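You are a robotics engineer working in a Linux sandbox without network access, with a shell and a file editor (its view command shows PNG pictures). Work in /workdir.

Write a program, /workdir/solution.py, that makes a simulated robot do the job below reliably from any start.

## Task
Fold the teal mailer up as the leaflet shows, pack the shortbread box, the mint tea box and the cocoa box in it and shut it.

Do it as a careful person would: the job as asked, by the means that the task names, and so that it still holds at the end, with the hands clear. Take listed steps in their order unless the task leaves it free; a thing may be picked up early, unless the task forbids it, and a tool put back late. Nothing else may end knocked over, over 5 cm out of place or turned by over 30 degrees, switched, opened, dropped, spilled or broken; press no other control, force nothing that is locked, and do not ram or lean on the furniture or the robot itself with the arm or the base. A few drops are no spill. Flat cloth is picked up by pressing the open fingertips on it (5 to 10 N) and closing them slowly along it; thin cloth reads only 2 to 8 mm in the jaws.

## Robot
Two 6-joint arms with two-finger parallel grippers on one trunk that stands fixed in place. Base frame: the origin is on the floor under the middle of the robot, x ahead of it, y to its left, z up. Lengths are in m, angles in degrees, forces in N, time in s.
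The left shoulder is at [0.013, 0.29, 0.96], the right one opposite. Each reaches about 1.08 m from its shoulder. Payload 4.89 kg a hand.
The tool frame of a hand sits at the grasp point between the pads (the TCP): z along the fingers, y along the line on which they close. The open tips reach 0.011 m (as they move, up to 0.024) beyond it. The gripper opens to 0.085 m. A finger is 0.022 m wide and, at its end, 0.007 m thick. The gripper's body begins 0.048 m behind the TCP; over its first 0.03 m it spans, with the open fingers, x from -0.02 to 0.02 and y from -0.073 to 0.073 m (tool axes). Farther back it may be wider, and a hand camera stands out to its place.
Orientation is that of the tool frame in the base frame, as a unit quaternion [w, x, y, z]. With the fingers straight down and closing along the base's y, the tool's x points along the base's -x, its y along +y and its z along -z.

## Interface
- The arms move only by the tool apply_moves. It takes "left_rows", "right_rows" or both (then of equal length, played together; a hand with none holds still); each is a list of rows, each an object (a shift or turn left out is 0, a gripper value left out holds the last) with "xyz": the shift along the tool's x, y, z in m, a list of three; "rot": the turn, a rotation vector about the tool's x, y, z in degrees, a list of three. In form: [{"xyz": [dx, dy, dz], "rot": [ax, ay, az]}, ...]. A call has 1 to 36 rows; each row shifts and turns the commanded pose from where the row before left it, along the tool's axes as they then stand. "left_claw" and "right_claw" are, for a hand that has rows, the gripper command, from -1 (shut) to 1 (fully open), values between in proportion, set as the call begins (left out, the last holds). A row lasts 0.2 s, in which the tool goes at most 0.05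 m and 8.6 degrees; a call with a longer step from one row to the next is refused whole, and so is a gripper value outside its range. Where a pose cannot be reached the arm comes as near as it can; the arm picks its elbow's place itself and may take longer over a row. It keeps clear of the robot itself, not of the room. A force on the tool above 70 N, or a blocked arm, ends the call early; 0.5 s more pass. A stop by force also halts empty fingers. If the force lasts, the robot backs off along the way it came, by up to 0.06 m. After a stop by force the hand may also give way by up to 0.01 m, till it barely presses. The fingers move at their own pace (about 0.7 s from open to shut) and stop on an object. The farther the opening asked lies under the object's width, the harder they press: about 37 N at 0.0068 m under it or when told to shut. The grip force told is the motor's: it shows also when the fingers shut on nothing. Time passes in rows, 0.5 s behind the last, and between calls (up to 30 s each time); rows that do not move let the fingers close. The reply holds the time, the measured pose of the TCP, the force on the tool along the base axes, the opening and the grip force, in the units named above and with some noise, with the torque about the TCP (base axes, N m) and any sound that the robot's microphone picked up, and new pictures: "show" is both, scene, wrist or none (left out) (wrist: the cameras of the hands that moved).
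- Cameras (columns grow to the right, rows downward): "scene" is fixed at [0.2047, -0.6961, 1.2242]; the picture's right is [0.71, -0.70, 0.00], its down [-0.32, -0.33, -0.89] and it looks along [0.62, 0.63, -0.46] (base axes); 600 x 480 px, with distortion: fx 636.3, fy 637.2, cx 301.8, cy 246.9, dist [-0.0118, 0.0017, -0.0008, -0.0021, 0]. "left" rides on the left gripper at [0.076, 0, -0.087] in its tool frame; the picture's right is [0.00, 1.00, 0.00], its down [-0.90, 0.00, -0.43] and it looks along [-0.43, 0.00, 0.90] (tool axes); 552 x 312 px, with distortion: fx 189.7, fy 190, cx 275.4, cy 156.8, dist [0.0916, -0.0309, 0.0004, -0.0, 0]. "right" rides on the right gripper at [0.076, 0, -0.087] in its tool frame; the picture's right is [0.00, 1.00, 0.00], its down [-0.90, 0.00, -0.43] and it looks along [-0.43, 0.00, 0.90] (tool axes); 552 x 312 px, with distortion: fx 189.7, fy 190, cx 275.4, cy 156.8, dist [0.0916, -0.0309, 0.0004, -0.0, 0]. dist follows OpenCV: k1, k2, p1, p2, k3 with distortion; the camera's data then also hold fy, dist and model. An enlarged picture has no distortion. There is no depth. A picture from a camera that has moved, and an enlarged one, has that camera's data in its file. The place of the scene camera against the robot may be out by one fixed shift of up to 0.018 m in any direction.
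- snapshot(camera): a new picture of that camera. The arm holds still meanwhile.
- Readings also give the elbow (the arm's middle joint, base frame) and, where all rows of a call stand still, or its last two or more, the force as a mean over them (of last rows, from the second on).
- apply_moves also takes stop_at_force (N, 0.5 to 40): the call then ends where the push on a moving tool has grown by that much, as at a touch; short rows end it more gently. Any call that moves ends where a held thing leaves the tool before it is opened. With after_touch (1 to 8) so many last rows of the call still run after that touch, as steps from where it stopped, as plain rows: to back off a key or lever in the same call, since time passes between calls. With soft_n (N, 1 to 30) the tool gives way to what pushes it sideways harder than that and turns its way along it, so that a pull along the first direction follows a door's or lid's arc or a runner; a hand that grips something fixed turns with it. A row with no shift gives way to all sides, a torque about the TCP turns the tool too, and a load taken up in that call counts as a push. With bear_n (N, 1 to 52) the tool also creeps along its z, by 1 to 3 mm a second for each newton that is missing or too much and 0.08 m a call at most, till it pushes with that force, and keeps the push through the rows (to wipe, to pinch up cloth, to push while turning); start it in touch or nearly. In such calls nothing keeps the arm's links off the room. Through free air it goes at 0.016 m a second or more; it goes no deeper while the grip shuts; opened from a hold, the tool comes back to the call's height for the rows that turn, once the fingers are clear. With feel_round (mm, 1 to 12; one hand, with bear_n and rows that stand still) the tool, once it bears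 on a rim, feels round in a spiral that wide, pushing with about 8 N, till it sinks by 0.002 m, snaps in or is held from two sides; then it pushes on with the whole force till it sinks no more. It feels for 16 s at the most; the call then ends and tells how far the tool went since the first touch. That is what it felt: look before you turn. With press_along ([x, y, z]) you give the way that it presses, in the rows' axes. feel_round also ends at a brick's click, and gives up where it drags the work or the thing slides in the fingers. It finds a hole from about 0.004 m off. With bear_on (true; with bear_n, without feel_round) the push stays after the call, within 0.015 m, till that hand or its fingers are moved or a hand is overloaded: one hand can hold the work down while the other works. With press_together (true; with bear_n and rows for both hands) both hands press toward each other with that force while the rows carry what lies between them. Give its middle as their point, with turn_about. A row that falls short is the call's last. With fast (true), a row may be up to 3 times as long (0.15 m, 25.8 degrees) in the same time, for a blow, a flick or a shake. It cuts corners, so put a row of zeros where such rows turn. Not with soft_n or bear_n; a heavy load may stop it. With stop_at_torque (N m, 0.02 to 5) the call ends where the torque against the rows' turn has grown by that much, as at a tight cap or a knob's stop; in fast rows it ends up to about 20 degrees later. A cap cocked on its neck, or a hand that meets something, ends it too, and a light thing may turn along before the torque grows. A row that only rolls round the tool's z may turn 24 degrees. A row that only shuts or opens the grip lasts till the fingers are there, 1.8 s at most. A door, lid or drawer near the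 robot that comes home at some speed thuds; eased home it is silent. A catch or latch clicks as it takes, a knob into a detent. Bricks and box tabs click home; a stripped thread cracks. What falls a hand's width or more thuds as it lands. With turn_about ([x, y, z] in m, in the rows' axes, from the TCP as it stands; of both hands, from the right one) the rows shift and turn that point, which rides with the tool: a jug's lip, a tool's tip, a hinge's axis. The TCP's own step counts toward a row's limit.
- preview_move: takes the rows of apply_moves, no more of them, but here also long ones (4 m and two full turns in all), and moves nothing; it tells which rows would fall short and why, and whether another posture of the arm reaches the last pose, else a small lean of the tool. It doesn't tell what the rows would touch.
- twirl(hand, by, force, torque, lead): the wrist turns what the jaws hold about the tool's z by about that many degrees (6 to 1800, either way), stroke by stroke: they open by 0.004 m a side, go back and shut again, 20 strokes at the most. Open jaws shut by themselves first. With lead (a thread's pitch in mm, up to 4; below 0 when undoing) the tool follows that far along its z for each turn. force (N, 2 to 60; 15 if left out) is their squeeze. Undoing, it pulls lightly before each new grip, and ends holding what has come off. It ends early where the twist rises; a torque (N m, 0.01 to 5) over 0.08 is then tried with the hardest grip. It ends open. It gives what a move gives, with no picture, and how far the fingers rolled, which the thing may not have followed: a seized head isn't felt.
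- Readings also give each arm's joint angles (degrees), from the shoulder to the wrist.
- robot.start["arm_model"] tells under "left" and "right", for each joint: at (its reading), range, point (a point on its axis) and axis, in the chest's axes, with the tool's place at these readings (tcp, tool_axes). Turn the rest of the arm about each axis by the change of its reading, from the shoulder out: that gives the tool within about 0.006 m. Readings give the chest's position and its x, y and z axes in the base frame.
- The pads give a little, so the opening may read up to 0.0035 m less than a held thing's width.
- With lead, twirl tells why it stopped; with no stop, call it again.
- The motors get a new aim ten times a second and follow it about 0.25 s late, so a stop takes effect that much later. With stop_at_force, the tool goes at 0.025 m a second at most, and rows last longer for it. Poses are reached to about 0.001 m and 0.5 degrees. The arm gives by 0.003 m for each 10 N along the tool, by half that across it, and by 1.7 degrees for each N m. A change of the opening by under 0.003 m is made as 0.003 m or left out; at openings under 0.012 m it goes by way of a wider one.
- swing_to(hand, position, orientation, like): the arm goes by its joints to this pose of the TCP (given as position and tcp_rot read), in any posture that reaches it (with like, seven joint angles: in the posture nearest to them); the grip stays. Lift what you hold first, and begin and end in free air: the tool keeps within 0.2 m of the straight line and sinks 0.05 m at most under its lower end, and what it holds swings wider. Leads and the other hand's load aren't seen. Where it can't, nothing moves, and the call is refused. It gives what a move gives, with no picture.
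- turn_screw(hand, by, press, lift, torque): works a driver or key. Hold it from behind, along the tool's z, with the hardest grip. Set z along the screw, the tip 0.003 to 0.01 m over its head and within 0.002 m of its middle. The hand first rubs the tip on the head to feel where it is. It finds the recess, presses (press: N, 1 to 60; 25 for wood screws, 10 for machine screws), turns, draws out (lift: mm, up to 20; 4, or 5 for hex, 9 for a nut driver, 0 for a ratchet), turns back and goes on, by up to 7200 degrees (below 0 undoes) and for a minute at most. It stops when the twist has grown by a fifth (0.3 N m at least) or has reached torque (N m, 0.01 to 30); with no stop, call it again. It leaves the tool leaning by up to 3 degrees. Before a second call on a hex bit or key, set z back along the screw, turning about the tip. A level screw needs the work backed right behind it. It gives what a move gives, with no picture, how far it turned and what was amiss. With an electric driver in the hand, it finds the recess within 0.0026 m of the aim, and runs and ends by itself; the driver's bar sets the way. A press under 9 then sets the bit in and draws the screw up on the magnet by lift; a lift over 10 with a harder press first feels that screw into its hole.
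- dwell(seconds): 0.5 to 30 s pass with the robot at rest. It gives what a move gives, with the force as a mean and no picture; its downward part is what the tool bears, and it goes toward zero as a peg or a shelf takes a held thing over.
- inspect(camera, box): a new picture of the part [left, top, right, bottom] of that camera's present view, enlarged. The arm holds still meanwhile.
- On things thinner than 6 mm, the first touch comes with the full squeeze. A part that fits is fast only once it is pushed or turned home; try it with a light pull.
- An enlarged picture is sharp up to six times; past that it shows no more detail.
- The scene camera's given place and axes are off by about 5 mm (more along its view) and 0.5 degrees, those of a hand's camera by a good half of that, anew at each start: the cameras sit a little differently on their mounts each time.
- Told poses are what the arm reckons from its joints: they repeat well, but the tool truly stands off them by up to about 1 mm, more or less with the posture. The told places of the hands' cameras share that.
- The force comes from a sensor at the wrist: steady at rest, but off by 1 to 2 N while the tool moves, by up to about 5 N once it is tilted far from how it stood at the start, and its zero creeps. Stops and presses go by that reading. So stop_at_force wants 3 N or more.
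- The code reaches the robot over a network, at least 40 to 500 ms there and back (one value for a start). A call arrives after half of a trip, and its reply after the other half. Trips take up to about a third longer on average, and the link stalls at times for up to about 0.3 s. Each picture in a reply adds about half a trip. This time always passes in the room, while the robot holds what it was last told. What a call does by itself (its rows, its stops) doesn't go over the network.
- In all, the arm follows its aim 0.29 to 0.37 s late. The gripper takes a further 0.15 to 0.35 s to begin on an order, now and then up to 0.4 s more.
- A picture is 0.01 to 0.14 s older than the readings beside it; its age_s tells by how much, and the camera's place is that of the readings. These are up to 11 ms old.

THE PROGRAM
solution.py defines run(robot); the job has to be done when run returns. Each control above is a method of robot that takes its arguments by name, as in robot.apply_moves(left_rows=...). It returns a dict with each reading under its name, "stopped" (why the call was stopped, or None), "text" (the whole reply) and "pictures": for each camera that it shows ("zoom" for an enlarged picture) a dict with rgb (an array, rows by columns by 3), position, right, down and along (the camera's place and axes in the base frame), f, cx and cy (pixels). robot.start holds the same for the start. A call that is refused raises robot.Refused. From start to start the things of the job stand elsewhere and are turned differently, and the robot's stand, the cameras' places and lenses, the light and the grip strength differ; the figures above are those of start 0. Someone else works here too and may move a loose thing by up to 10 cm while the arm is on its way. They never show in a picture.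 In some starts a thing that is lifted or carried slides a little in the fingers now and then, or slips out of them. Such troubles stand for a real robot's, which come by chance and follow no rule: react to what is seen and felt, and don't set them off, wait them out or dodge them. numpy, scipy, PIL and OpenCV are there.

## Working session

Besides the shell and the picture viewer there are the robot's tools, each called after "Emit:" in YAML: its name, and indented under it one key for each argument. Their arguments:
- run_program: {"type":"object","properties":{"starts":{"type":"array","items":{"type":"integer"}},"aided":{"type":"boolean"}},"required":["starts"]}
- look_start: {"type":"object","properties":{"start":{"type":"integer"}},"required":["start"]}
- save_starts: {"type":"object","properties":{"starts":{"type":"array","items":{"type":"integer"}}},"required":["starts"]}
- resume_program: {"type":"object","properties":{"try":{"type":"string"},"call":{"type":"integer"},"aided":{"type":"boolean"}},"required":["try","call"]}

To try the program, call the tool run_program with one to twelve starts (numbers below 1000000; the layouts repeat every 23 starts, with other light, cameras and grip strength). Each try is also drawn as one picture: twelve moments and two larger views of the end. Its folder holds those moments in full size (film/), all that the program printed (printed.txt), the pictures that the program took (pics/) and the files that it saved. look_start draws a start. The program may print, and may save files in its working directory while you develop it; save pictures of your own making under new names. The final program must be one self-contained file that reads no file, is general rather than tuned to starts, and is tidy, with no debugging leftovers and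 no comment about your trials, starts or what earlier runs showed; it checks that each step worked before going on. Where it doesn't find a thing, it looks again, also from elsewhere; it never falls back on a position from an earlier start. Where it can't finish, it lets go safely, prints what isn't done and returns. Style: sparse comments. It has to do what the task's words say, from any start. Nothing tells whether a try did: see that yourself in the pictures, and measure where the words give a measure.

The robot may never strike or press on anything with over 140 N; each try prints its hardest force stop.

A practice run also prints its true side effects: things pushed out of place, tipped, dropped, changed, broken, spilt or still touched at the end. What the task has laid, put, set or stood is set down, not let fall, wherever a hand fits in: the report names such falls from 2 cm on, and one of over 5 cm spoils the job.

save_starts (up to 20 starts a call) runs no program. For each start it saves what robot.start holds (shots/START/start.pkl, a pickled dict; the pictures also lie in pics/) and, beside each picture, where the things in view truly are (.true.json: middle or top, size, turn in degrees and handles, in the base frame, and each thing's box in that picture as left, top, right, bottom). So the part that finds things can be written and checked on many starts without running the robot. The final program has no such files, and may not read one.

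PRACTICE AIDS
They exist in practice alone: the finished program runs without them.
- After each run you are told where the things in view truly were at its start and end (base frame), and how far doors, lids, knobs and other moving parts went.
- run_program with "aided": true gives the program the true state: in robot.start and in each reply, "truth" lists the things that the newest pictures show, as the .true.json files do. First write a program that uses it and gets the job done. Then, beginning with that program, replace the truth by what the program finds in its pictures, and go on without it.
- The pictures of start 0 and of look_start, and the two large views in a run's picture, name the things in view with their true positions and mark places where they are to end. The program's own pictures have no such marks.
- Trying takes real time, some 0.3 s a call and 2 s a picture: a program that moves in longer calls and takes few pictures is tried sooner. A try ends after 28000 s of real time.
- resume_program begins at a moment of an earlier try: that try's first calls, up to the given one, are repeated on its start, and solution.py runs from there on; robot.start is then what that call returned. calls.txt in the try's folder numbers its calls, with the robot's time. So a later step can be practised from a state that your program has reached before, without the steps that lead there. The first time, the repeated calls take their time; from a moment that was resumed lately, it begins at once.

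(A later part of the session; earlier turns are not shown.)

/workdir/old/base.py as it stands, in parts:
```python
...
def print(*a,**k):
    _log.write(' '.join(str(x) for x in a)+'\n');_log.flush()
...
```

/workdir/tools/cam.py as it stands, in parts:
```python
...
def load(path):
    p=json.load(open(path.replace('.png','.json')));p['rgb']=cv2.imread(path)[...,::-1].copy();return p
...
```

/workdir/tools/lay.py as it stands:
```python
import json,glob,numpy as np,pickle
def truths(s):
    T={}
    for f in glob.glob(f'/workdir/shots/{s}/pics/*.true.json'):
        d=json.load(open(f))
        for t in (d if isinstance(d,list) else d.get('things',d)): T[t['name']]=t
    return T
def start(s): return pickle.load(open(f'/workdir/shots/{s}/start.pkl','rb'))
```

Emit:
run_program:
  starts: [1,3,4,8,9,13,17]
  aided: true

```text
start 1: the program ran to its end; ended at 22 s after 18 calls; force stops 0; side effects: none; picture: runs/027_start1/film.png
truly, at the start (base frame, m): teal mailer middle [0.755, -0.148, 0.741], turned -29.0 degrees; shortbread box middle [0.874, -0.361, 0.755], turned 68.0 degrees; teal mailer inside top [0.757, -0.144, 0.743], turned -29.0 degrees; mint tea box middle [0.69, 0.2, 0.758], turned 140.0 degrees; cocoa box middle [1.007, -0.381, 0.757], turned 23.0 degrees; teal mailer left inner wall middle [0.591, -0.055, 0.741], turned to 0.0 degrees (shut 90.0, open 0.0); teal mailer left wall top middle [0.62, -0.071, 0.741], turned to 0.0 degrees (shut 90.0, open 0.0); teal mailer left back ear middle [0.697, -0.015, 0.741], turned to 0.0 degrees (shut 90.0, open 0.0); teal mailer front wall middle [0.712, -0.225, 0.741], turned to 0.0 degrees (shut 90.0, open 0.0); teal mailer left outer wall middle [0.648, -0.087, 0.741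], turned to -0.0 degrees (shut 90.0, open 0.0); teal mailer left lid wing middle [0.752, 0.057, 0.741], turned to 0.0 degrees (shut 90.0, open 0.0); teal mailer right front ear middle [0.813, -0.281, 0.741], turned to -0.0 degrees (shut 90.0, open 0.0); teal mailer left front ear middle [0.611, -0.167, 0.741], turned to -0.0 degrees (shut 90.0, open 0.0); teal mailer back wall middle [0.799, -0.071, 0.741], turned to -0.0 degrees (shut 90.0, open 0.0); teal mailer lid middle [0.842, 0.005, 0.741], turned to -0.0 degrees (shut 90.0, open 0.0); teal mailer right outer wall middle [0.862, -0.208, 0.741], turned to -0.0 degrees (shut 90.0, open 0.0)
truly, at the end (base frame, m): teal mailer middle [0.755, -0.148, 0.741], turned -29.0 degrees; shortbread box middle [0.874, -0.361, 0.755], turned 68.0 degrees; teal mailer inside top [0.757, -0.144, 0.743], turned -29.0 degrees; mint tea box middle [0.69, 0.2, 0.758], turned 140.0 degrees; cocoa box middle [1.007, -0.381, 0.757], turned 23.0 degrees; teal mailer front wall middle [0.712, -0.225, 0.741], turned to 0.0 degrees (shut 90.0, open 0.0); teal mailer right front ear middle [0.813, -0.281, 0.741], turned to -0.0 degrees (shut 90.0, open 0.0); teal mailer left front ear middle [0.611, -0.167, 0.741], turned to -0.0 degrees (shut 90.0, open 0.0); teal mailer left lid wing middle [0.752, 0.057, 0.741], turned to 0.0 degrees (shut 90.0, open 0.0); teal mailer right outer wall middle [0.862, -0.208, 0.741], turned to -0.0 degrees (shut 90.0, open 0.0); teal mailer left outer wall middle [0.648, -0.087, 0.741], turned to -0.0 degrees (shut 90.0, open 0.0); teal mailer left back ear middle [0.697, -0.015, 0.741], turned to 0.0 degrees (shut 90.0, open 0.0); teal mailer right wall top middle [0.891, -0.225, 0.741], turned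 to 0.0 degrees (shut 90.0, open 0.0); teal mailer left wall top middle [0.62, -0.071, 0.741], turned to 0.0 degrees (shut 90.0, open 0.0); teal mailer tuck flap middle [0.883, 0.077, 0.741], turned to -0.0 degrees (shut 90.0, open 0.0); teal mailer right inner wall middle [0.919, -0.241, 0.741], turned to 0.0 degrees (shut 90.0, open 0.0)
truly, parts that move: teal mailer left inner wall turns from 90 (shut) to 0 (open) degrees: 0 at the start, 0 to 0 on the way, 0 at the end; teal mailer left wall top turns from 90 (shut) to 0 (open) degrees: 0 at the start, 0 to 0 on the way, 0 at the end; teal mailer left back ear turns from 90 (shut) to 0 (open) degrees: 0 at the start, 0 to 0 on the way, 0 at the end; teal mailer front wall turns from 90 (shut) to 0 (open) degrees: 0 at the start, 0 to 0 on the way, 0 at the end; teal mailer left outer wall turns from 90 (shut) to 0 (open) degrees: -0 at the start, -0 to -0 on the way, -0 at the end; teal mailer left lid wing turns from 90 (shut) to 0 (open) degrees: 0 at the start, 0 to 0 on the way, 0 at the end; teal mailer right front ear turns from 90 (shut) to 0 (open) degrees: -0 at the start, -0 to -0 on the way, -0 at the end; teal mailer left front ear turns from 90 (shut) to 0 (open) degrees: -0 at the start, -0 to -0 on the way, -0 at the end

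start 3: the program ran to its end; ended at 24 s after 18 calls; force stops 0; side effects: none; picture: runs/027_start3/film.png
truly, at the start (base frame, m): teal mailer middle [0.763, -0.088, 0.741], turned -95.0 degrees; shortbread box middle [0.899, -0.443, 0.755], turned -106.0 degrees; teal mailer inside top [0.767, -0.088, 0.743], turned -95.0 degrees; mint tea box middle [0.939, 0.235, 0.758], turned 176.0 degrees; cocoa box middle [1.045, -0.369, 0.757], turned 88.0 degrees; teal mailer right inner wall middle [0.748, -0.275, 0.741], turned to 0.0 degrees (shut 90.0, open 0.0); teal mailer right wall top middle [0.75, -0.243, 0.741], turned to 0.0 degrees (shut 90.0, open 0.0); teal mailer right front ear middle [0.667, -0.196, 0.741], turned to -0.0 degrees (shut 90.0, open 0.0); teal mailer right outer wall middle [0.753, -0.21, 0.741], turned to -0.0 degrees (shut 90.0, open 0.0); teal mailer right back ear middle [0.841, -0.21, 0.741], turned to 0.0 degrees (shut 90.0, open 0.0); teal mailer left front ear middle [0.686, 0.035, 0.741], turned to -0.0 degrees (shut 90.0, open 0.0); teal mailer left inner wall middle [0.779, 0.1, 0.741], turned to 0.0 degrees (shut 90.0, open 0.0); teal mailer left wall top middle [0.776, 0.068, 0.741], turned to 0.0 degrees (shut 90.0, open 0.0); teal mailer left outer wall middle [0.773, 0.035, 0.741], turned to -0.0 degrees (shut 90.0, open 0.0); teal mailer front wall middle [0.675, -0.08, 0.741], turned to 0.0 degrees (shut 90.0, open 0.0); teal mailer right lid wing middle [0.931, -0.206, 0.741], turned to 0.0 degrees (shut 90.0, open 0.0)
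truly, at the end (base frame, m): teal mailer middle [0.763, -0.088, 0.741], turned -95.0 degrees; shortbread box middle [0.899, -0.443, 0.755], turned -106.0 degrees; teal mailer inside top [0.767, -0.088, 0.743], turned -95.0 degrees; mint tea box middle [0.939, 0.235, 0.758], turned 176.0 degrees; cocoa box middle [1.045, -0.369, 0.757], turned 88.0 degrees; teal mailer right inner wall middle [0.748, -0.275, 0.741], turned to 0.0 degrees (shut 90.0, open 0.0); teal mailer right wall top middle [0.75, -0.243, 0.741], turned to 0.0 degrees (shut 90.0, open 0.0); teal mailer right front ear middle [0.667, -0.196, 0.741], turned to -0.0 degrees (shut 90.0, open 0.0); teal mailer right outer wall middle [0.753, -0.21, 0.741], turned to -0.0 degrees (shut 90.0, open 0.0); teal mailer left inner wall middle [0.779, 0.1, 0.741], turned to 0.0 degrees (shut 90.0, open 0.0); teal mailer left front ear middle [0.686, 0.035, 0.741], turned to -0.0 degrees (shut 90.0, open 0.0); teal mailer left wall top middle [0.776, 0.068, 0.741], turned to 0.0 degrees (shut 90.0, open 0.0); teal mailer right back ear middle [0.841, -0.21, 0.741], turned to 0.0 degrees (shut 90.0, open 0.0); teal mailer left outer wall middle [0.773, 0.035, 0.741], turned to -0.0 degrees (shut 90.0, open 0.0); teal mailer front wall middle [0.675, -0.08, 0.741], turned to 0.0 degrees (shut 90.0, open 0.0); teal mailer left back ear middle [0.86, 0.021, 0.741], turned to 0.0 degrees (shut 90.0, open 0.0)
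truly, parts that move: teal mailer right inner wall turns from 90 (shut) to 0 (open) degrees: 0 at the start, 0 to 0 on the way, 0 at the end; teal mailer right wall top turns from 90 (shut) to 0 (open) degrees: 0 at the start, 0 to 0 on the way, 0 at the end; teal mailer right front ear turns from 90 (shut) to 0 (open) degrees: -0 at the start, -0 to -0 on the way, -0 at the end; teal mailer right outer wall turns from 90 (shut) to 0 (open) degrees: -0 at the start, -0 to -0 on the way, -0 at the end; teal mailer right back ear turns from 90 (shut) to 0 (open) degrees: 0 at the start, 0 to 0 on the way, 0 at the end; teal mailer left front ear turns from 90 (shut) to 0 (open) degrees: -0 at the start, -0 to -0 on the way, -0 at the end; teal mailer left inner wall turns from 90 (shut) to 0 (open) degrees: 0 at the start, 0 to 0 on the way, 0 at the end; teal mailer left wall top turns from 90 (shut) to 0 (open) degrees: 0 at the start, 0 to 0 on the way, 0 at the end

start 4: the program ran to its end; ended at 29 s after 18 calls; force stops 0; side effects: none; picture: runs/027_start4/film.png
truly, at the start (base frame, m): teal mailer middle [0.864, -0.104, 0.741], turned 127.0 degrees; shortbread box middle [0.666, -0.47, 0.755], turned 80.0 degrees; teal mailer inside top [0.861, -0.107, 0.743], turned 127.0 degrees; mint tea box middle [0.907, 0.116, 0.758], turned -88.0 degrees; cocoa box middle [0.867, -0.406, 0.757], turned 103.0 degrees; teal mailer right inner wall middle [0.751, 0.046, 0.742], turned to 0.0 degrees (shut 90.0, open 0.0); teal mailer right wall top middle [0.77, 0.02, 0.742], turned to 0.0 degrees (shut 90.0, open 0.0); teal mailer right outer wall middle [0.79, -0.006, 0.742], turned to 0.0 degrees (shut 90.0, open 0.0); teal mailer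 right back ear middle [0.725, -0.064, 0.741], turned to 0.0 degrees (shut 90.0, open 0.0); teal mailer right lid wing middle [0.661, -0.128, 0.742], turned to 0.0 degrees (shut 90.0, open 0.0); teal mailer right front ear middle [0.864, 0.041, 0.741], turned to -0.0 degrees (shut 90.0, open 0.0); teal mailer back wall middle [0.794, -0.158, 0.741], turned to -0.0 degrees (shut 90.0, open 0.0); teal mailer tuck flap middle [0.658, -0.26, 0.741], turned to 0.0 degrees (shut 90.0, open 0.0); teal mailer lid middle [0.724, -0.21, 0.741], turned to -0.0 degrees (shut 90.0, open 0.0); teal mailer front wall middle [0.935, -0.051, 0.741], turned to 0.0 degrees (shut 90.0, open 0.0); teal mailer left lid wing middle [0.786, -0.293, 0.741], turned to 0.0 degrees (shut 90.0, open 0.0)
truly, at the end (base frame, m): teal mailer middle [0.864, -0.104, 0.741], turned 127.0 degrees; shortbread box middle [0.666, -0.47, 0.755], turned 80.0 degrees; teal mailer inside top [0.861, -0.107, 0.743], turned 127.0 degrees; mint tea box middle [0.907, 0.116, 0.758], turned -88.0 degrees; cocoa box middle [0.867, -0.406, 0.757], turned 103.0 degrees; teal mailer tuck flap middle [0.658, -0.26, 0.741], turned to 0.0 degrees (shut 90.0, open 0.0); teal mailer left lid wing middle [0.786, -0.293, 0.741], turned to 0.0 degrees (shut 90.0, open 0.0); teal mailer lid middle [0.724, -0.21, 0.741], turned to -0.0 degrees (shut 90.0, open 0.0); teal mailer right lid wing middle [0.661, -0.128, 0.742], turned to 0.0 degrees (shut 90.0, open 0.0); teal mailer right inner wall middle [0.751, 0.046, 0.742], turned to 0.0 degrees (shut 90.0, open 0.0); teal mailer left back ear middle [0.865, -0.249, 0.741], turned to 0.0 degrees (shut 90.0, open 0.0); teal mailer back wall middle [0.794, -0.158, 0.741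], turned to -0.0 degrees (shut 90.0, open 0.0); teal mailer right wall top middle [0.77, 0.02, 0.742], turned to 0.0 degrees (shut 90.0, open 0.0); teal mailer right outer wall middle [0.79, -0.006, 0.742], turned to 0.0 degrees (shut 90.0, open 0.0); teal mailer right back ear middle [0.725, -0.064, 0.741], turned to 0.0 degrees (shut 90.0, open 0.0); teal mailer right front ear middle [0.864, 0.041, 0.741], turned to -0.0 degrees (shut 90.0, open 0.0)
truly, parts that move: teal mailer right inner wall turns from 90 (shut) to 0 (open) degrees: 0 at the start, 0 to 0 on the way, 0 at the end; teal mailer right wall top turns from 90 (shut) to 0 (open) degrees: 0 at the start, 0 to 0 on the way, 0 at the end; teal mailer right outer wall turns from 90 (shut) to 0 (open) degrees: 0 at the start, 0 to 0 on the way, 0 at the end; teal mailer right back ear turns from 90 (shut) to 0 (open) degrees: 0 at the start, 0 to 0 on the way, 0 at the end; teal mailer right lid wing turns from 90 (shut) to 0 (open) degrees: 0 at the start, 0 to 0 on the way, 0 at the end; teal mailer right front ear turns from 90 (shut) to 0 (open) degrees: -0 at the start, -0 to -0 on the way, -0 at the end; teal mailer back wall turns from 90 (shut) to 0 (open) degrees: -0 at the start, -0 to -0 on the way, -0 at the end; teal mailer tuck flap turns from 90 (shut) to 0 (open) degrees: 0 at the start, 0 to 0 on the way, 0 at the end

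start 8: the program crashed; ended at 5 s after 6 calls; force stops 0; side effects: none; picture: runs/027_start8/film.png
truly, at the start (base frame, m): teal mailer middle [0.766, -0.25, 0.741], turned -62.0 degrees; shortbread box middle [0.749, -0.477, 0.755], turned 170.0 degrees; teal mailer inside top [0.769, -0.248, 0.743], turned -62.0 degrees; mint tea box middle [0.839, 0.257, 0.758], turned -38.0 degrees; cocoa box middle [0.983, -0.348, 0.757], turned 75.0 degrees; teal mailer right front ear middle [0.744, -0.393, 0.741], turned to -0.0 degrees (shut 90.0, open 0.0); teal mailer front wall middle [0.688, -0.292, 0.741], turned to 0.0 degrees (shut 90.0, open 0.0); teal mailer left inner wall middle [0.676, -0.084, 0.741], turned to 0.0 degrees (shut 90.0, open 0.0); teal mailer left wall top middle [0.692, -0.113, 0.741], turned to 0.0 degrees (shut 90.0, open 0.0); teal mailer left front ear middle [0.634, -0.189, 0.741], turned to -0.0 degrees (shut 90.0, open 0.0); teal mailer right outer wall middle [0.824, -0.358, 0.741], turned to -0.0 degrees (shut 90.0, open 0.0); teal mailer right wall top middle [0.839, -0.387, 0.741], turned to 0.0 degrees (shut 90.0, open 0.0); teal mailer right inner wall middle [0.855, -0.416, 0.741], turned to 0.0 degrees (shut 90.0, open 0.0); teal mailer left outer wall middle [0.707, -0.142, 0.741], turned to -0.0 degrees (shut 90.0, open 0.0); teal mailer left back ear middle [0.787, -0.106, 0.741], turned to 0.0 degrees (shut 90.0, open 0.0)
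truly, at the end (base frame, m): teal mailer middle [0.766, -0.25, 0.741], turned -62.0 degrees; shortbread box middle [0.749, -0.477, 0.755], turned 170.0 degrees; teal mailer inside top [0.769, -0.248, 0.743], turned -62.0 degrees; mint tea box middle [0.839, 0.257, 0.758], turned -38.0 degrees; cocoa box middle [0.983, -0.348, 0.757], turned 75.0 degrees; teal mailer right front ear middle [0.744, -0.393, 0.741], turned to -0.0 degrees (shut 90.0, open 0.0); teal mailer left back ear middle [0.787, -0.106, 0.741], turned to 0.0 degrees (shut 90.0, open 0.0); teal mailer right outer wall middle [0.824, -0.358, 0.741], turned to -0.0 degrees (shut 90.0, open 0.0); teal mailer right wall top middle [0.839, -0.387, 0.741], turned to 0.0 degrees (shut 90.0, open 0.0); teal mailer right inner wall middle [0.855, -0.416, 0.741], turned to 0.0 degrees (shut 90.0, open 0.0); teal mailer left lid wing middle [0.872, -0.075, 0.741], turned to 0.0 degrees (shut 90.0, open 0.0); teal mailer left wall top middle [0.692, -0.113, 0.741], turned to 0.0 degrees (shut 90.0, open 0.0); teal mailer left inner wall middle [0.676, -0.084, 0.741], turned to 0.0 degrees (shut 90.0, open 0.0); teal mailer left outer wall middle [0.707, -0.142, 0.741], turned to -0.0 degrees (shut 90.0, open 0.0); teal mailer front wall middle [0.688, -0.292, 0.741], turned to 0.0 degrees (shut 90.0, open 0.0); teal mailer right back ear middle [0.897, -0.311, 0.741], turned to 0.0 degrees (shut 90.0, open 0.0)
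truly, parts that move: teal mailer right front ear turns from 90 (shut) to 0 (open) degrees: -0 at the start, -0 to -0 on the way, -0 at the end; teal mailer front wall turns from 90 (shut) to 0 (open) degrees: 0 at the start, 0 to 0 on the way, 0 at the end; teal mailer left inner wall turns from 90 (shut) to 0 (open) degrees: 0 at the start, 0 to 0 on the way, 0 at the end; teal mailer left wall top turns from 90 (shut) to 0 (open) degrees: 0 at the start, 0 to 0 on the way, 0 at the end; teal mailer left front ear turns from 90 (shut) to 0 (open) degrees: -0 at the start, -0 to -0 on the way, -0 at the end; teal mailer right outer wall turns from 90 (shut) to 0 (open) degrees: -0 at the start, -0 to -0 on the way, -0 at the end; teal mailer right wall top turns from 90 (shut) to 0 (open) degrees: 0 at the start, 0 to 0 on the way, 0 at the end; teal mailer right inner wall turns from 90 (shut) to 0 (open) degrees: 0 at the start, 0 to 0 on the way, 0 at the end
Traceback (most recent call last):
  File "solution.py", line 494, in run
    a.go({s: [hand(c + (20, -150 * s, 170), camera=180)] for s in NAME}); snap('near')
    ~~~~^^^^^^^^^^^^^^^^^^^^^^^^^^^^^^^^^^^^^^^^^^^^^^^^^^^^^^^^^^^^^^^^
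  File "solution.py", line 173, in go
    if self.move(paths, widths, **options) and 'held thing' in (self.reply['stopped'] or ''):
       ~~~~~~~~~^^^^^^^^^^^^^^^^^^^^^^^^^^
  File "solution.py", line 153, in move
    raise Failed(f'the {NAME[side]} hand cannot reach {poses[-1][:3, 3].round()}')
<run_path>.Failed: the left hand cannot reach [820. -77. 934.]

start 9: the program ran to its end; ended at 23 s after 18 calls; force stops 0; side effects: none; picture: runs/027_start9/film.png
truly, at the start (base frame, m): teal mailer middle [0.735, -0.183, 0.741], turned 107.0 degrees; shortbread box middle [0.722, -0.429, 0.755], turned 161.0 degrees; teal mailer inside top [0.732, -0.184, 0.743], turned 107.0 degrees; mint tea box middle [0.846, 0.077, 0.758], turned -36.0 degrees; cocoa box middle [0.951, -0.381, 0.757], turned 152.0 degrees; teal mailer left lid wing middle [0.597, -0.333, 0.741], turned to 0.0 degrees (shut 90.0, open 0.0); teal mailer left back ear middle [0.686, -0.319, 0.741], turned to 0.0 degrees (shut 90.0, open 0.0); teal mailer lid middle [0.568, -0.234, 0.741], turned to -0.0 degrees (shut 90.0, open 0.0); teal mailer tuck flap middle [0.488, -0.258, 0.741], turned to -0.0 degrees (shut 90.0, open 0.0); teal mailer back wall middle [0.651, -0.208, 0.741], turned to -0.0 degrees (shut 90.0, open 0.0); teal mailer left wall top middle [0.781, -0.332, 0.741], turned to 0.0 degrees (shut 90.0, open 0.0); teal mailer left outer wall middle [0.771, -0.3, 0.741], turned to -0.0 degrees (shut 90.0, open 0.0); teal mailer left inner wall middle [0.79, -0.363, 0.741], turned to 0.0 degrees (shut 90.0, open 0.0); teal mailer right inner wall middle [0.681, -0.002, 0.741], turned to 0.0 degrees (shut 90.0, open 0.0); teal mailer right lid wing middle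 [0.536, -0.135, 0.741], turned to 0.0 degrees (shut 90.0, open 0.0); teal mailer right wall top middle [0.69, -0.033, 0.741], turned to 0.0 degrees (shut 90.0, open 0.0)
truly, at the end (base frame, m): teal mailer middle [0.735, -0.183, 0.741], turned 107.0 degrees; shortbread box middle [0.722, -0.429, 0.755], turned 161.0 degrees; teal mailer inside top [0.732, -0.184, 0.743], turned 107.0 degrees; mint tea box middle [0.846, 0.077, 0.758], turned -36.0 degrees; cocoa box middle [0.951, -0.381, 0.757], turned 152.0 degrees; teal mailer left back ear middle [0.686, -0.319, 0.741], turned to 0.0 degrees (shut 90.0, open 0.0); teal mailer left lid wing middle [0.597, -0.333, 0.741], turned to 0.0 degrees (shut 90.0, open 0.0); teal mailer left outer wall middle [0.771, -0.3, 0.741], turned to -0.0 degrees (shut 90.0, open 0.0); teal mailer left wall top middle [0.781, -0.332, 0.741], turned to 0.0 degrees (shut 90.0, open 0.0); teal mailer left inner wall middle [0.79, -0.363, 0.741], turned to 0.0 degrees (shut 90.0, open 0.0); teal mailer back wall middle [0.651, -0.208, 0.741], turned to -0.0 degrees (shut 90.0, open 0.0); teal mailer lid middle [0.568, -0.234, 0.741], turned to -0.0 degrees (shut 90.0, open 0.0); teal mailer tuck flap middle [0.488, -0.258, 0.741], turned to -0.0 degrees (shut 90.0, open 0.0); teal mailer left front ear middle [0.853, -0.268, 0.741], turned to -0.0 degrees (shut 90.0, open 0.0); teal mailer right lid wing middle [0.536, -0.135, 0.741], turned to 0.0 degrees (shut 90.0, open 0.0); teal mailer right inner wall middle [0.681, -0.002, 0.741], turned to 0.0 degrees (shut 90.0, open 0.0)
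truly, parts that move: teal mailer left lid wing turns from 90 (shut) to 0 (open) degrees: 0 at the start, 0 to 0 on the way, 0 at the end; teal mailer left back ear turns from 90 (shut) to 0 (open) degrees: 0 at the start, 0 to 0 on the way, 0 at the end; teal mailer lid turns from 90 (shut) to 0 (open) degrees: -0 at the start, -0 to -0 on the way, -0 at the end; teal mailer tuck flap turns from 90 (shut) to 0 (open) degrees: -0 at the start, -0 to -0 on the way, -0 at the end; teal mailer back wall turns from 90 (shut) to 0 (open) degrees: -0 at the start, -0 to -0 on the way, -0 at the end; teal mailer left wall top turns from 90 (shut) to 0 (open) degrees: 0 at the start, 0 to 0 on the way, 0 at the end; teal mailer left outer wall turns from 90 (shut) to 0 (open) degrees: -0 at the start, -0 to -0 on the way, -0 at the end; teal mailer left inner wall turns from 90 (shut) to 0 (open) degrees: 0 at the start, 0 to 0 on the way, 0 at the end

start 13: the program ran to its end; ended at 23 s after 18 calls; force stops 0; side effects: none; picture: runs/027_start13/film.png
truly, at the start (base frame, m): teal mailer middle [0.84, -0.057, 0.741], turned 89.0 degrees; shortbread box middle [0.925, -0.351, 0.755], turned 73.0 degrees; teal mailer inside top [0.836, -0.057, 0.743], turned 89.0 degrees; mint tea box middle [1.001, 0.193, 0.758], turned -64.0 degrees; cocoa box middle [0.665, -0.282, 0.757], turned -165.0 degrees; teal mailer right lid wing middle [0.665, 0.05, 0.741], turned to 0.0 degrees (shut 90.0, open 0.0); teal mailer right back ear middle [0.755, 0.06, 0.741], turned to 0.0 degrees (shut 90.0, open 0.0); teal mailer tuck flap middle [0.581, -0.053, 0.741], turned to -0.0 degrees (shut 90.0, open 0.0); teal mailer lid middle [0.665, -0.054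, 0.741], turned to -0.0 degrees (shut 90.0, open 0.0); teal mailer back wall middle [0.751, -0.056, 0.741], turned to -0.0 degrees (shut 90.0, open 0.0); teal mailer right wall top middle [0.843, 0.099, 0.741], turned to 0.0 degrees (shut 90.0, open 0.0); teal mailer left lid wing middle [0.662, -0.158, 0.741], turned to 0.0 degrees (shut 90.0, open 0.0); teal mailer right inner wall middle [0.844, 0.131, 0.741], turned to 0.0 degrees (shut 90.0, open 0.0); teal mailer right outer wall middle [0.842, 0.066, 0.741], turned to -0.0 degrees (shut 90.0, open 0.0); teal mailer left back ear middle [0.751, -0.172, 0.741], turned to 0.0 degrees (shut 90.0, open 0.0); teal mailer right front ear middle [0.929, 0.057, 0.741], turned to -0.0 degrees (shut 90.0, open 0.0)
truly, at the end (base frame, m): teal mailer middle [0.84, -0.057, 0.741], turned 89.0 degrees; shortbread box middle [0.925, -0.351, 0.755], turned 73.0 degrees; teal mailer inside top [0.836, -0.057, 0.743], turned 89.0 degrees; mint tea box middle [1.001, 0.193, 0.758], turned -64.0 degrees; cocoa box middle [0.665, -0.282, 0.757], turned -165.0 degrees; teal mailer left lid wing middle [0.662, -0.158, 0.741], turned to 0.0 degrees (shut 90.0, open 0.0); teal mailer right lid wing middle [0.665, 0.05, 0.741], turned to 0.0 degrees (shut 90.0, open 0.0); teal mailer left back ear middle [0.751, -0.172, 0.741], turned to 0.0 degrees (shut 90.0, open 0.0); teal mailer left inner wall middle [0.837, -0.245, 0.741], turned to 0.0 degrees (shut 90.0, open 0.0); teal mailer right back ear middle [0.755, 0.06, 0.741], turned to 0.0 degrees (shut 90.0, open 0.0); teal mailer right inner wall middle [0.844, 0.131, 0.741], turned to 0.0 degrees (shut 90.0, open 0.0); teal mailer left wall top middle [0.837, -0.213, 0.741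], turned to 0.0 degrees (shut 90.0, open 0.0); teal mailer right wall top middle [0.843, 0.099, 0.741], turned to 0.0 degrees (shut 90.0, open 0.0); teal mailer left outer wall middle [0.838, -0.18, 0.741], turned to -0.0 degrees (shut 90.0, open 0.0); teal mailer right outer wall middle [0.842, 0.066, 0.741], turned to -0.0 degrees (shut 90.0, open 0.0); teal mailer lid middle [0.665, -0.054, 0.741], turned to -0.0 degrees (shut 90.0, open 0.0)
truly, parts that move: teal mailer right lid wing turns from 90 (shut) to 0 (open) degrees: 0 at the start, 0 to 0 on the way, 0 at the end; teal mailer right back ear turns from 90 (shut) to 0 (open) degrees: 0 at the start, 0 to 0 on the way, 0 at the end; teal mailer tuck flap turns from 90 (shut) to 0 (open) degrees: -0 at the start, -0 to -0 on the way, -0 at the end; teal mailer lid turns from 90 (shut) to 0 (open) degrees: -0 at the start, -0 to -0 on the way, -0 at the end; teal mailer back wall turns from 90 (shut) to 0 (open) degrees: -0 at the start, -0 to -0 on the way, -0 at the end; teal mailer right wall top turns from 90 (shut) to 0 (open) degrees: 0 at the start, 0 to 0 on the way, 0 at the end; teal mailer left lid wing turns from 90 (shut) to 0 (open) degrees: 0 at the start, 0 to 0 on the way, 0 at the end; teal mailer right inner wall turns from 90 (shut) to 0 (open) degrees: 0 at the start, 0 to 0 on the way, 0 at the end

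start 17: the program ran to its end; ended at 22 s after 18 calls; force stops 0; side effects: none; picture: runs/027_start17/film.png
truly, at the start (base frame, m): teal mailer middle [0.8, -0.004, 0.741], turned 146.0 degrees; shortbread box middle [0.927, -0.258, 0.755], turned 99.0 degrees; teal mailer inside top [0.798, -0.007, 0.743], turned 146.0 degrees; mint tea box middle [0.896, 0.199, 0.758], turned 1.0 degrees; cocoa box middle [0.798, -0.326, 0.757], turned -37.0 degrees; teal mailer tuck flap middle [0.657, -0.22, 0.741], turned to -0.0 degrees (shut 90.0, open 0.0); teal mailer lid middle [0.703, -0.15, 0.741], turned to -0.0 degrees (shut 90.0, open 0.0); teal mailer right lid wing middle [0.616, -0.094, 0.741], turned to 0.0 degrees (shut 90.0, open 0.0); teal mailer left lid wing middle [0.789, -0.208, 0.741], turned to 0.0 degrees (shut 90.0, open 0.0); teal mailer right inner wall middle [0.643, 0.1, 0.741], turned to 0.0 degrees (shut 90.0, open 0.0); teal mailer right wall top middle [0.67, 0.082, 0.741], turned to 0.0 degrees (shut 90.0, open 0.0); teal mailer right outer wall middle [0.697, 0.064, 0.741], turned to -0.0 degrees (shut 90.0, open 0.0); teal mailer right front ear middle [0.751, 0.133, 0.741], turned to -0.0 degrees (shut 90.0, open 0.0); teal mailer back wall middle [0.751, -0.078, 0.741], turned to -0.0 degrees (shut 90.0, open 0.0); teal mailer right back ear middle [0.655, -0.012, 0.741], turned to 0.0 degrees (shut 90.0, open 0.0); teal mailer left back ear middle [0.848, -0.141, 0.741], turned to 0.0 degrees (shut 90.0, open 0.0)
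truly, at the end (base frame, m): teal mailer middle [0.8, -0.004, 0.741], turned 146.0 degrees; shortbread box middle [0.927, -0.258, 0.755], turned 99.0 degrees; teal mailer inside top [0.798, -0.007, 0.743], turned 146.0 degrees; mint tea box middle [0.896, 0.199, 0.758], turned 1.0 degrees; cocoa box middle [0.798, -0.326, 0.757], turned -37.0 degrees; teal mailer tuck flap middle [0.657, -0.22, 0.741], turned to -0.0 degrees (shut 90.0, open 0.0); teal mailer right inner wall middle [0.643, 0.1, 0.741], turned to 0.0 degrees (shut 90.0, open 0.0); teal mailer right front ear middle [0.751, 0.133, 0.741], turned to -0.0 degrees (shut 90.0, open 0.0); teal mailer right wall top middle [0.67, 0.082, 0.741], turned to 0.0 degrees (shut 90.0, open 0.0); teal mailer right outer wall middle [0.697, 0.064, 0.741], turned to -0.0 degrees (shut 90.0, open 0.0); teal mailer left lid wing middle [0.789, -0.208, 0.741], turned to 0.0 degrees (shut 90.0, open 0.0); teal mailer lid middle [0.703, -0.15, 0.741], turned to -0.0 degrees (shut 90.0, open 0.0); teal mailer right lid wing middle [0.616, -0.094, 0.741], turned to 0.0 degrees (shut 90.0, open 0.0); teal mailer right back ear middle [0.655, -0.012, 0.741], turned to 0.0 degrees (shut 90.0, open 0.0); teal mailer front wall middle [0.849, 0.07, 0.741], turned to 0.0 degrees (shut 90.0, open 0.0); teal mailer left back ear middle [0.848, -0.141, 0.741], turned to 0.0 degrees (shut 90.0, open 0.0)
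truly, parts that move: teal mailer tuck flap turns from 90 (shut) to 0 (open) degrees: -0 at the start, -0 to -0 on the way, -0 at the end; teal mailer lid turns from 90 (shut) to 0 (open) degrees: -0 at the start, -0 to -0 on the way, -0 at the end; teal mailer right lid wing turns from 90 (shut) to 0 (open) degrees: 0 at the start, 0 to 0 on the way, 0 at the end; teal mailer left lid wing turns from 90 (shut) to 0 (open) degrees: 0 at the start, 0 to 0 on the way, 0 at the end; teal mailer right inner wall turns from 90 (shut) to 0 (open) degrees: 0 at the start, 0 to 0 on the way, 0 at the end; teal mailer right wall top turns from 90 (shut) to 0 (open) degrees: 0 at the start, 0 to 0 on the way, 0 at the end; teal mailer right outer wall turns from 90 (shut) to 0 (open) degrees: -0 at the start, -0 to -0 on the way, -0 at the end; teal mailer right front ear turns from 90 (shut) to 0 (open) degrees: -0 at the start, -0 to -0 on the way, -0 at the end
```

```bash
cd /workdir; ls runs | tail -7; ls runs/$(ls runs | tail -1)
```

```text
027_start1
027_start13
027_start17
027_start3
027_start4
027_start8
027_start9
calls.txt
film
film.png
log.txt
pics
printed.txt
shots.pkl
solution.py
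```

```bash
cd /workdir; cat >> tools/lay.py <<'E'
def shots(run): return pickle.load(open(f'/workdir/runs/{run}/shots.pkl','rb'))
def sheet(I,n=3,path='/workdir/v/m.png'):
    import cv2
    I=list(I);I+=[I[0]*0]*(-len(I)%n)
    cv2.imwrite(path,np.vstack([np.hstack(I[i:i+n]) for i in range(0,len(I),n)])[...,::-1])
E
python3 - <<'E'
import sys;sys.path[:0]=['tools']
import lay
lay.sheet([s['pic']['rgb'] for s in lay.shots('027_start4')]+[s['pic']['rgb'] for s in lay.shots('027_start9')][:3])
E
```

```text
(no output)
```

View /workdir/v/m.png

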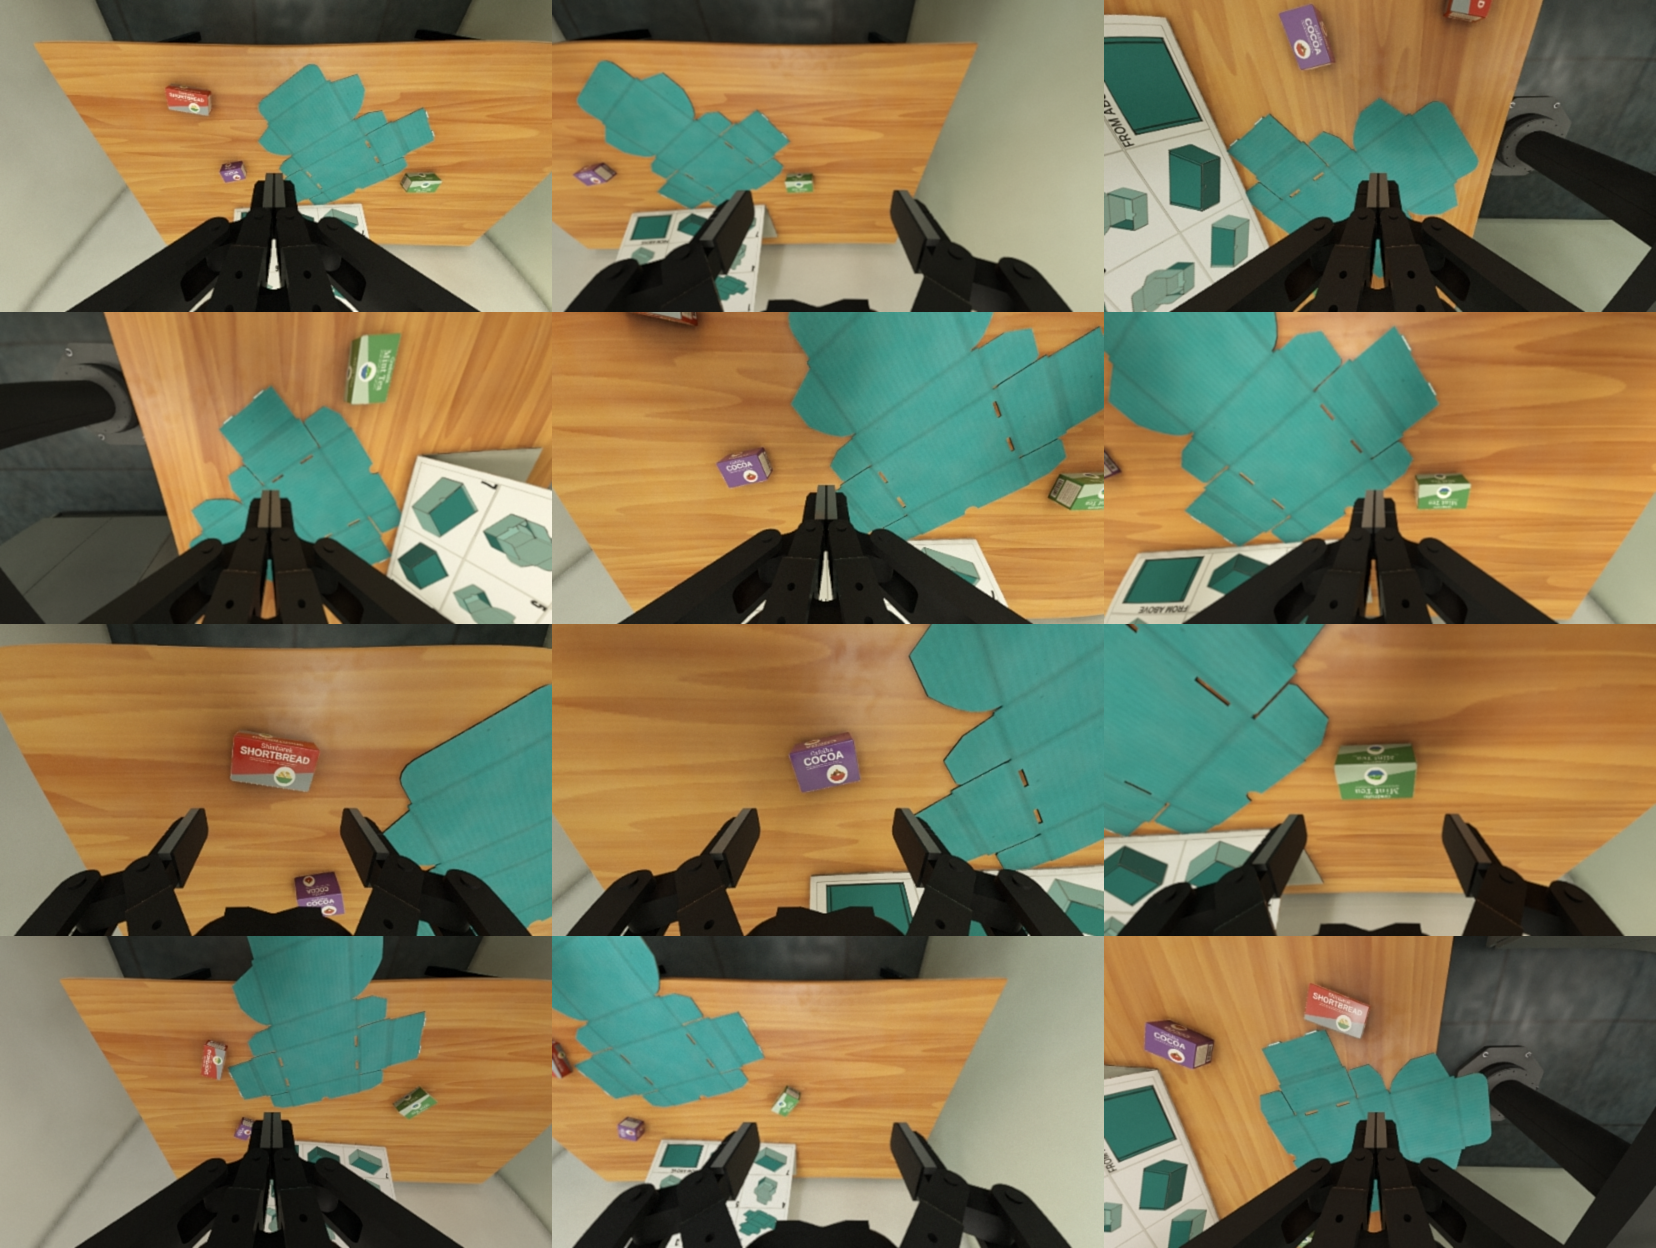

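```bash
cd /workdir; python3 - <<'E'
import sys;sys.path[:0]=['tools']
import lay,cam,cv2,numpy as np
np.set_printoptions(precision=0,suppress=True,linewidth=200)
rows={k:[] for k in('wood','teal','red','purple','green')}
sizes=set()
for s in range(20):
    S=lay.start(s);T=lay.truths(s)
    sizes|={(n,tuple(t['size'])) for n,t in T.items() if 'size' in t}
    for c in('left','right','scene'):
        rgb=S['pictures'][c]['rgb'];H=cv2.cvtColor(rgb.astype(np.float32)/255,cv2.COLOR_RGB2HSV).reshape(-1,3)*[1,100,100]
        h,sa,v=H.T
        for k,m,n in(('wood',(h>16)&(h<50)&(sa>30)&(v>25),3000),('teal',(h>150)&(h<200)&(sa>35)&(v>15),1500),('red',((h<14)|(h>345))&(sa>45)&(v>25),60),('purple',(h>250)&(h<330)&(sa>25)&(v>15),40),('green',(h>65)&(h<140)&(sa>35)&(v>25),60)):
            if m.sum()>n:
                Q=H[m].copy()
                if k=='red': Q[:,0]=(Q[:,0]+180)%360-180
                rows[k].append(np.percentile(Q,[2,50,98],axis=0).T.ravel())
for k,v in rows.items(): v=np.array(v);print(k,len(v));print(' min',v.min(0));print(' med',np.median(v,0));print(' max',v.max(0))
print(sizes)
S=lay.shots('027_start9')
p=S[6]['pic'];print({k:v for k,v in p.items() if k!='rgb'})
lay.sheet([cv2.resize(s['pic']['rgb'][70:190,200:360],None,fx=3,fy=3,interpolation=cv2.INTER_NEAREST) for r in(9,17) for s in lay.shots(f'027_start{r}')[6:]])
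E
```

```text
wood 60
 min [24. 29. 33. 31. 54. 64. 28. 63. 70.]
 med [27. 32. 38. 41. 61. 69. 44. 75. 83.]
 max [ 30.  36.  49.  48.  65.  77.  58.  93. 100.]
teal 60
 min [154. 162. 165.  37.  43.  48.  25.  47.  51.]
 med [163. 172. 174.  39.  51.  56.  37.  59.  63.]
 max [172. 178. 188.  42.  56.  62.  60.  72.  77.]
red 59
 min [-15.   3.  13.  45.  50.  63.  25.  30.  47.]
 med [-7. 11. 14. 46. 64. 88. 28. 64. 82.]
 max [ 11.  13.  14.  51.  84.  95.  54.  84. 100.]
purple 52
 min [275. 282. 325.  25.  26.  28.  22.  37.  49.]
 med [295. 303. 328.  25.  29.  42.  35.  53.  57.]
 max [318. 325. 329.  27.  44.  54.  63.  65.  72.]
green 55
 min [65. 70. 84. 35. 38. 41. 25. 29. 44.]
 med [ 66.  82. 104.  35.  44.  61.  27.  43.  62.]
 max [ 76. 105. 140.  38.  60.  68.  55.  69.  76.]
{('mint tea box', (0.075, 0.045, 0.036)), ('teal mailer', (0.186, 0.118, 0.003)), ('teal mailer inside', (0.142, 0.091)), ('shortbread box', (0.08, 0.045, 0.03)), ('cocoa box', (0.06, 0.042, 0.034))}
{'position': array([ 1., -0.,  1.]), 'right': array([-0.,  1.,  0.]), 'down': array([1., 0., 0.]), 'along': array([ 0.,  0., -1.]), 'f': 189.7, 'cx': 275.4, 'cy': 156.8, 'fy': 190.0, 'dist': array([ 0., -0.,  0., -0.,  0.]), 'model': 'radial', 'age_s': 0.114}
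```

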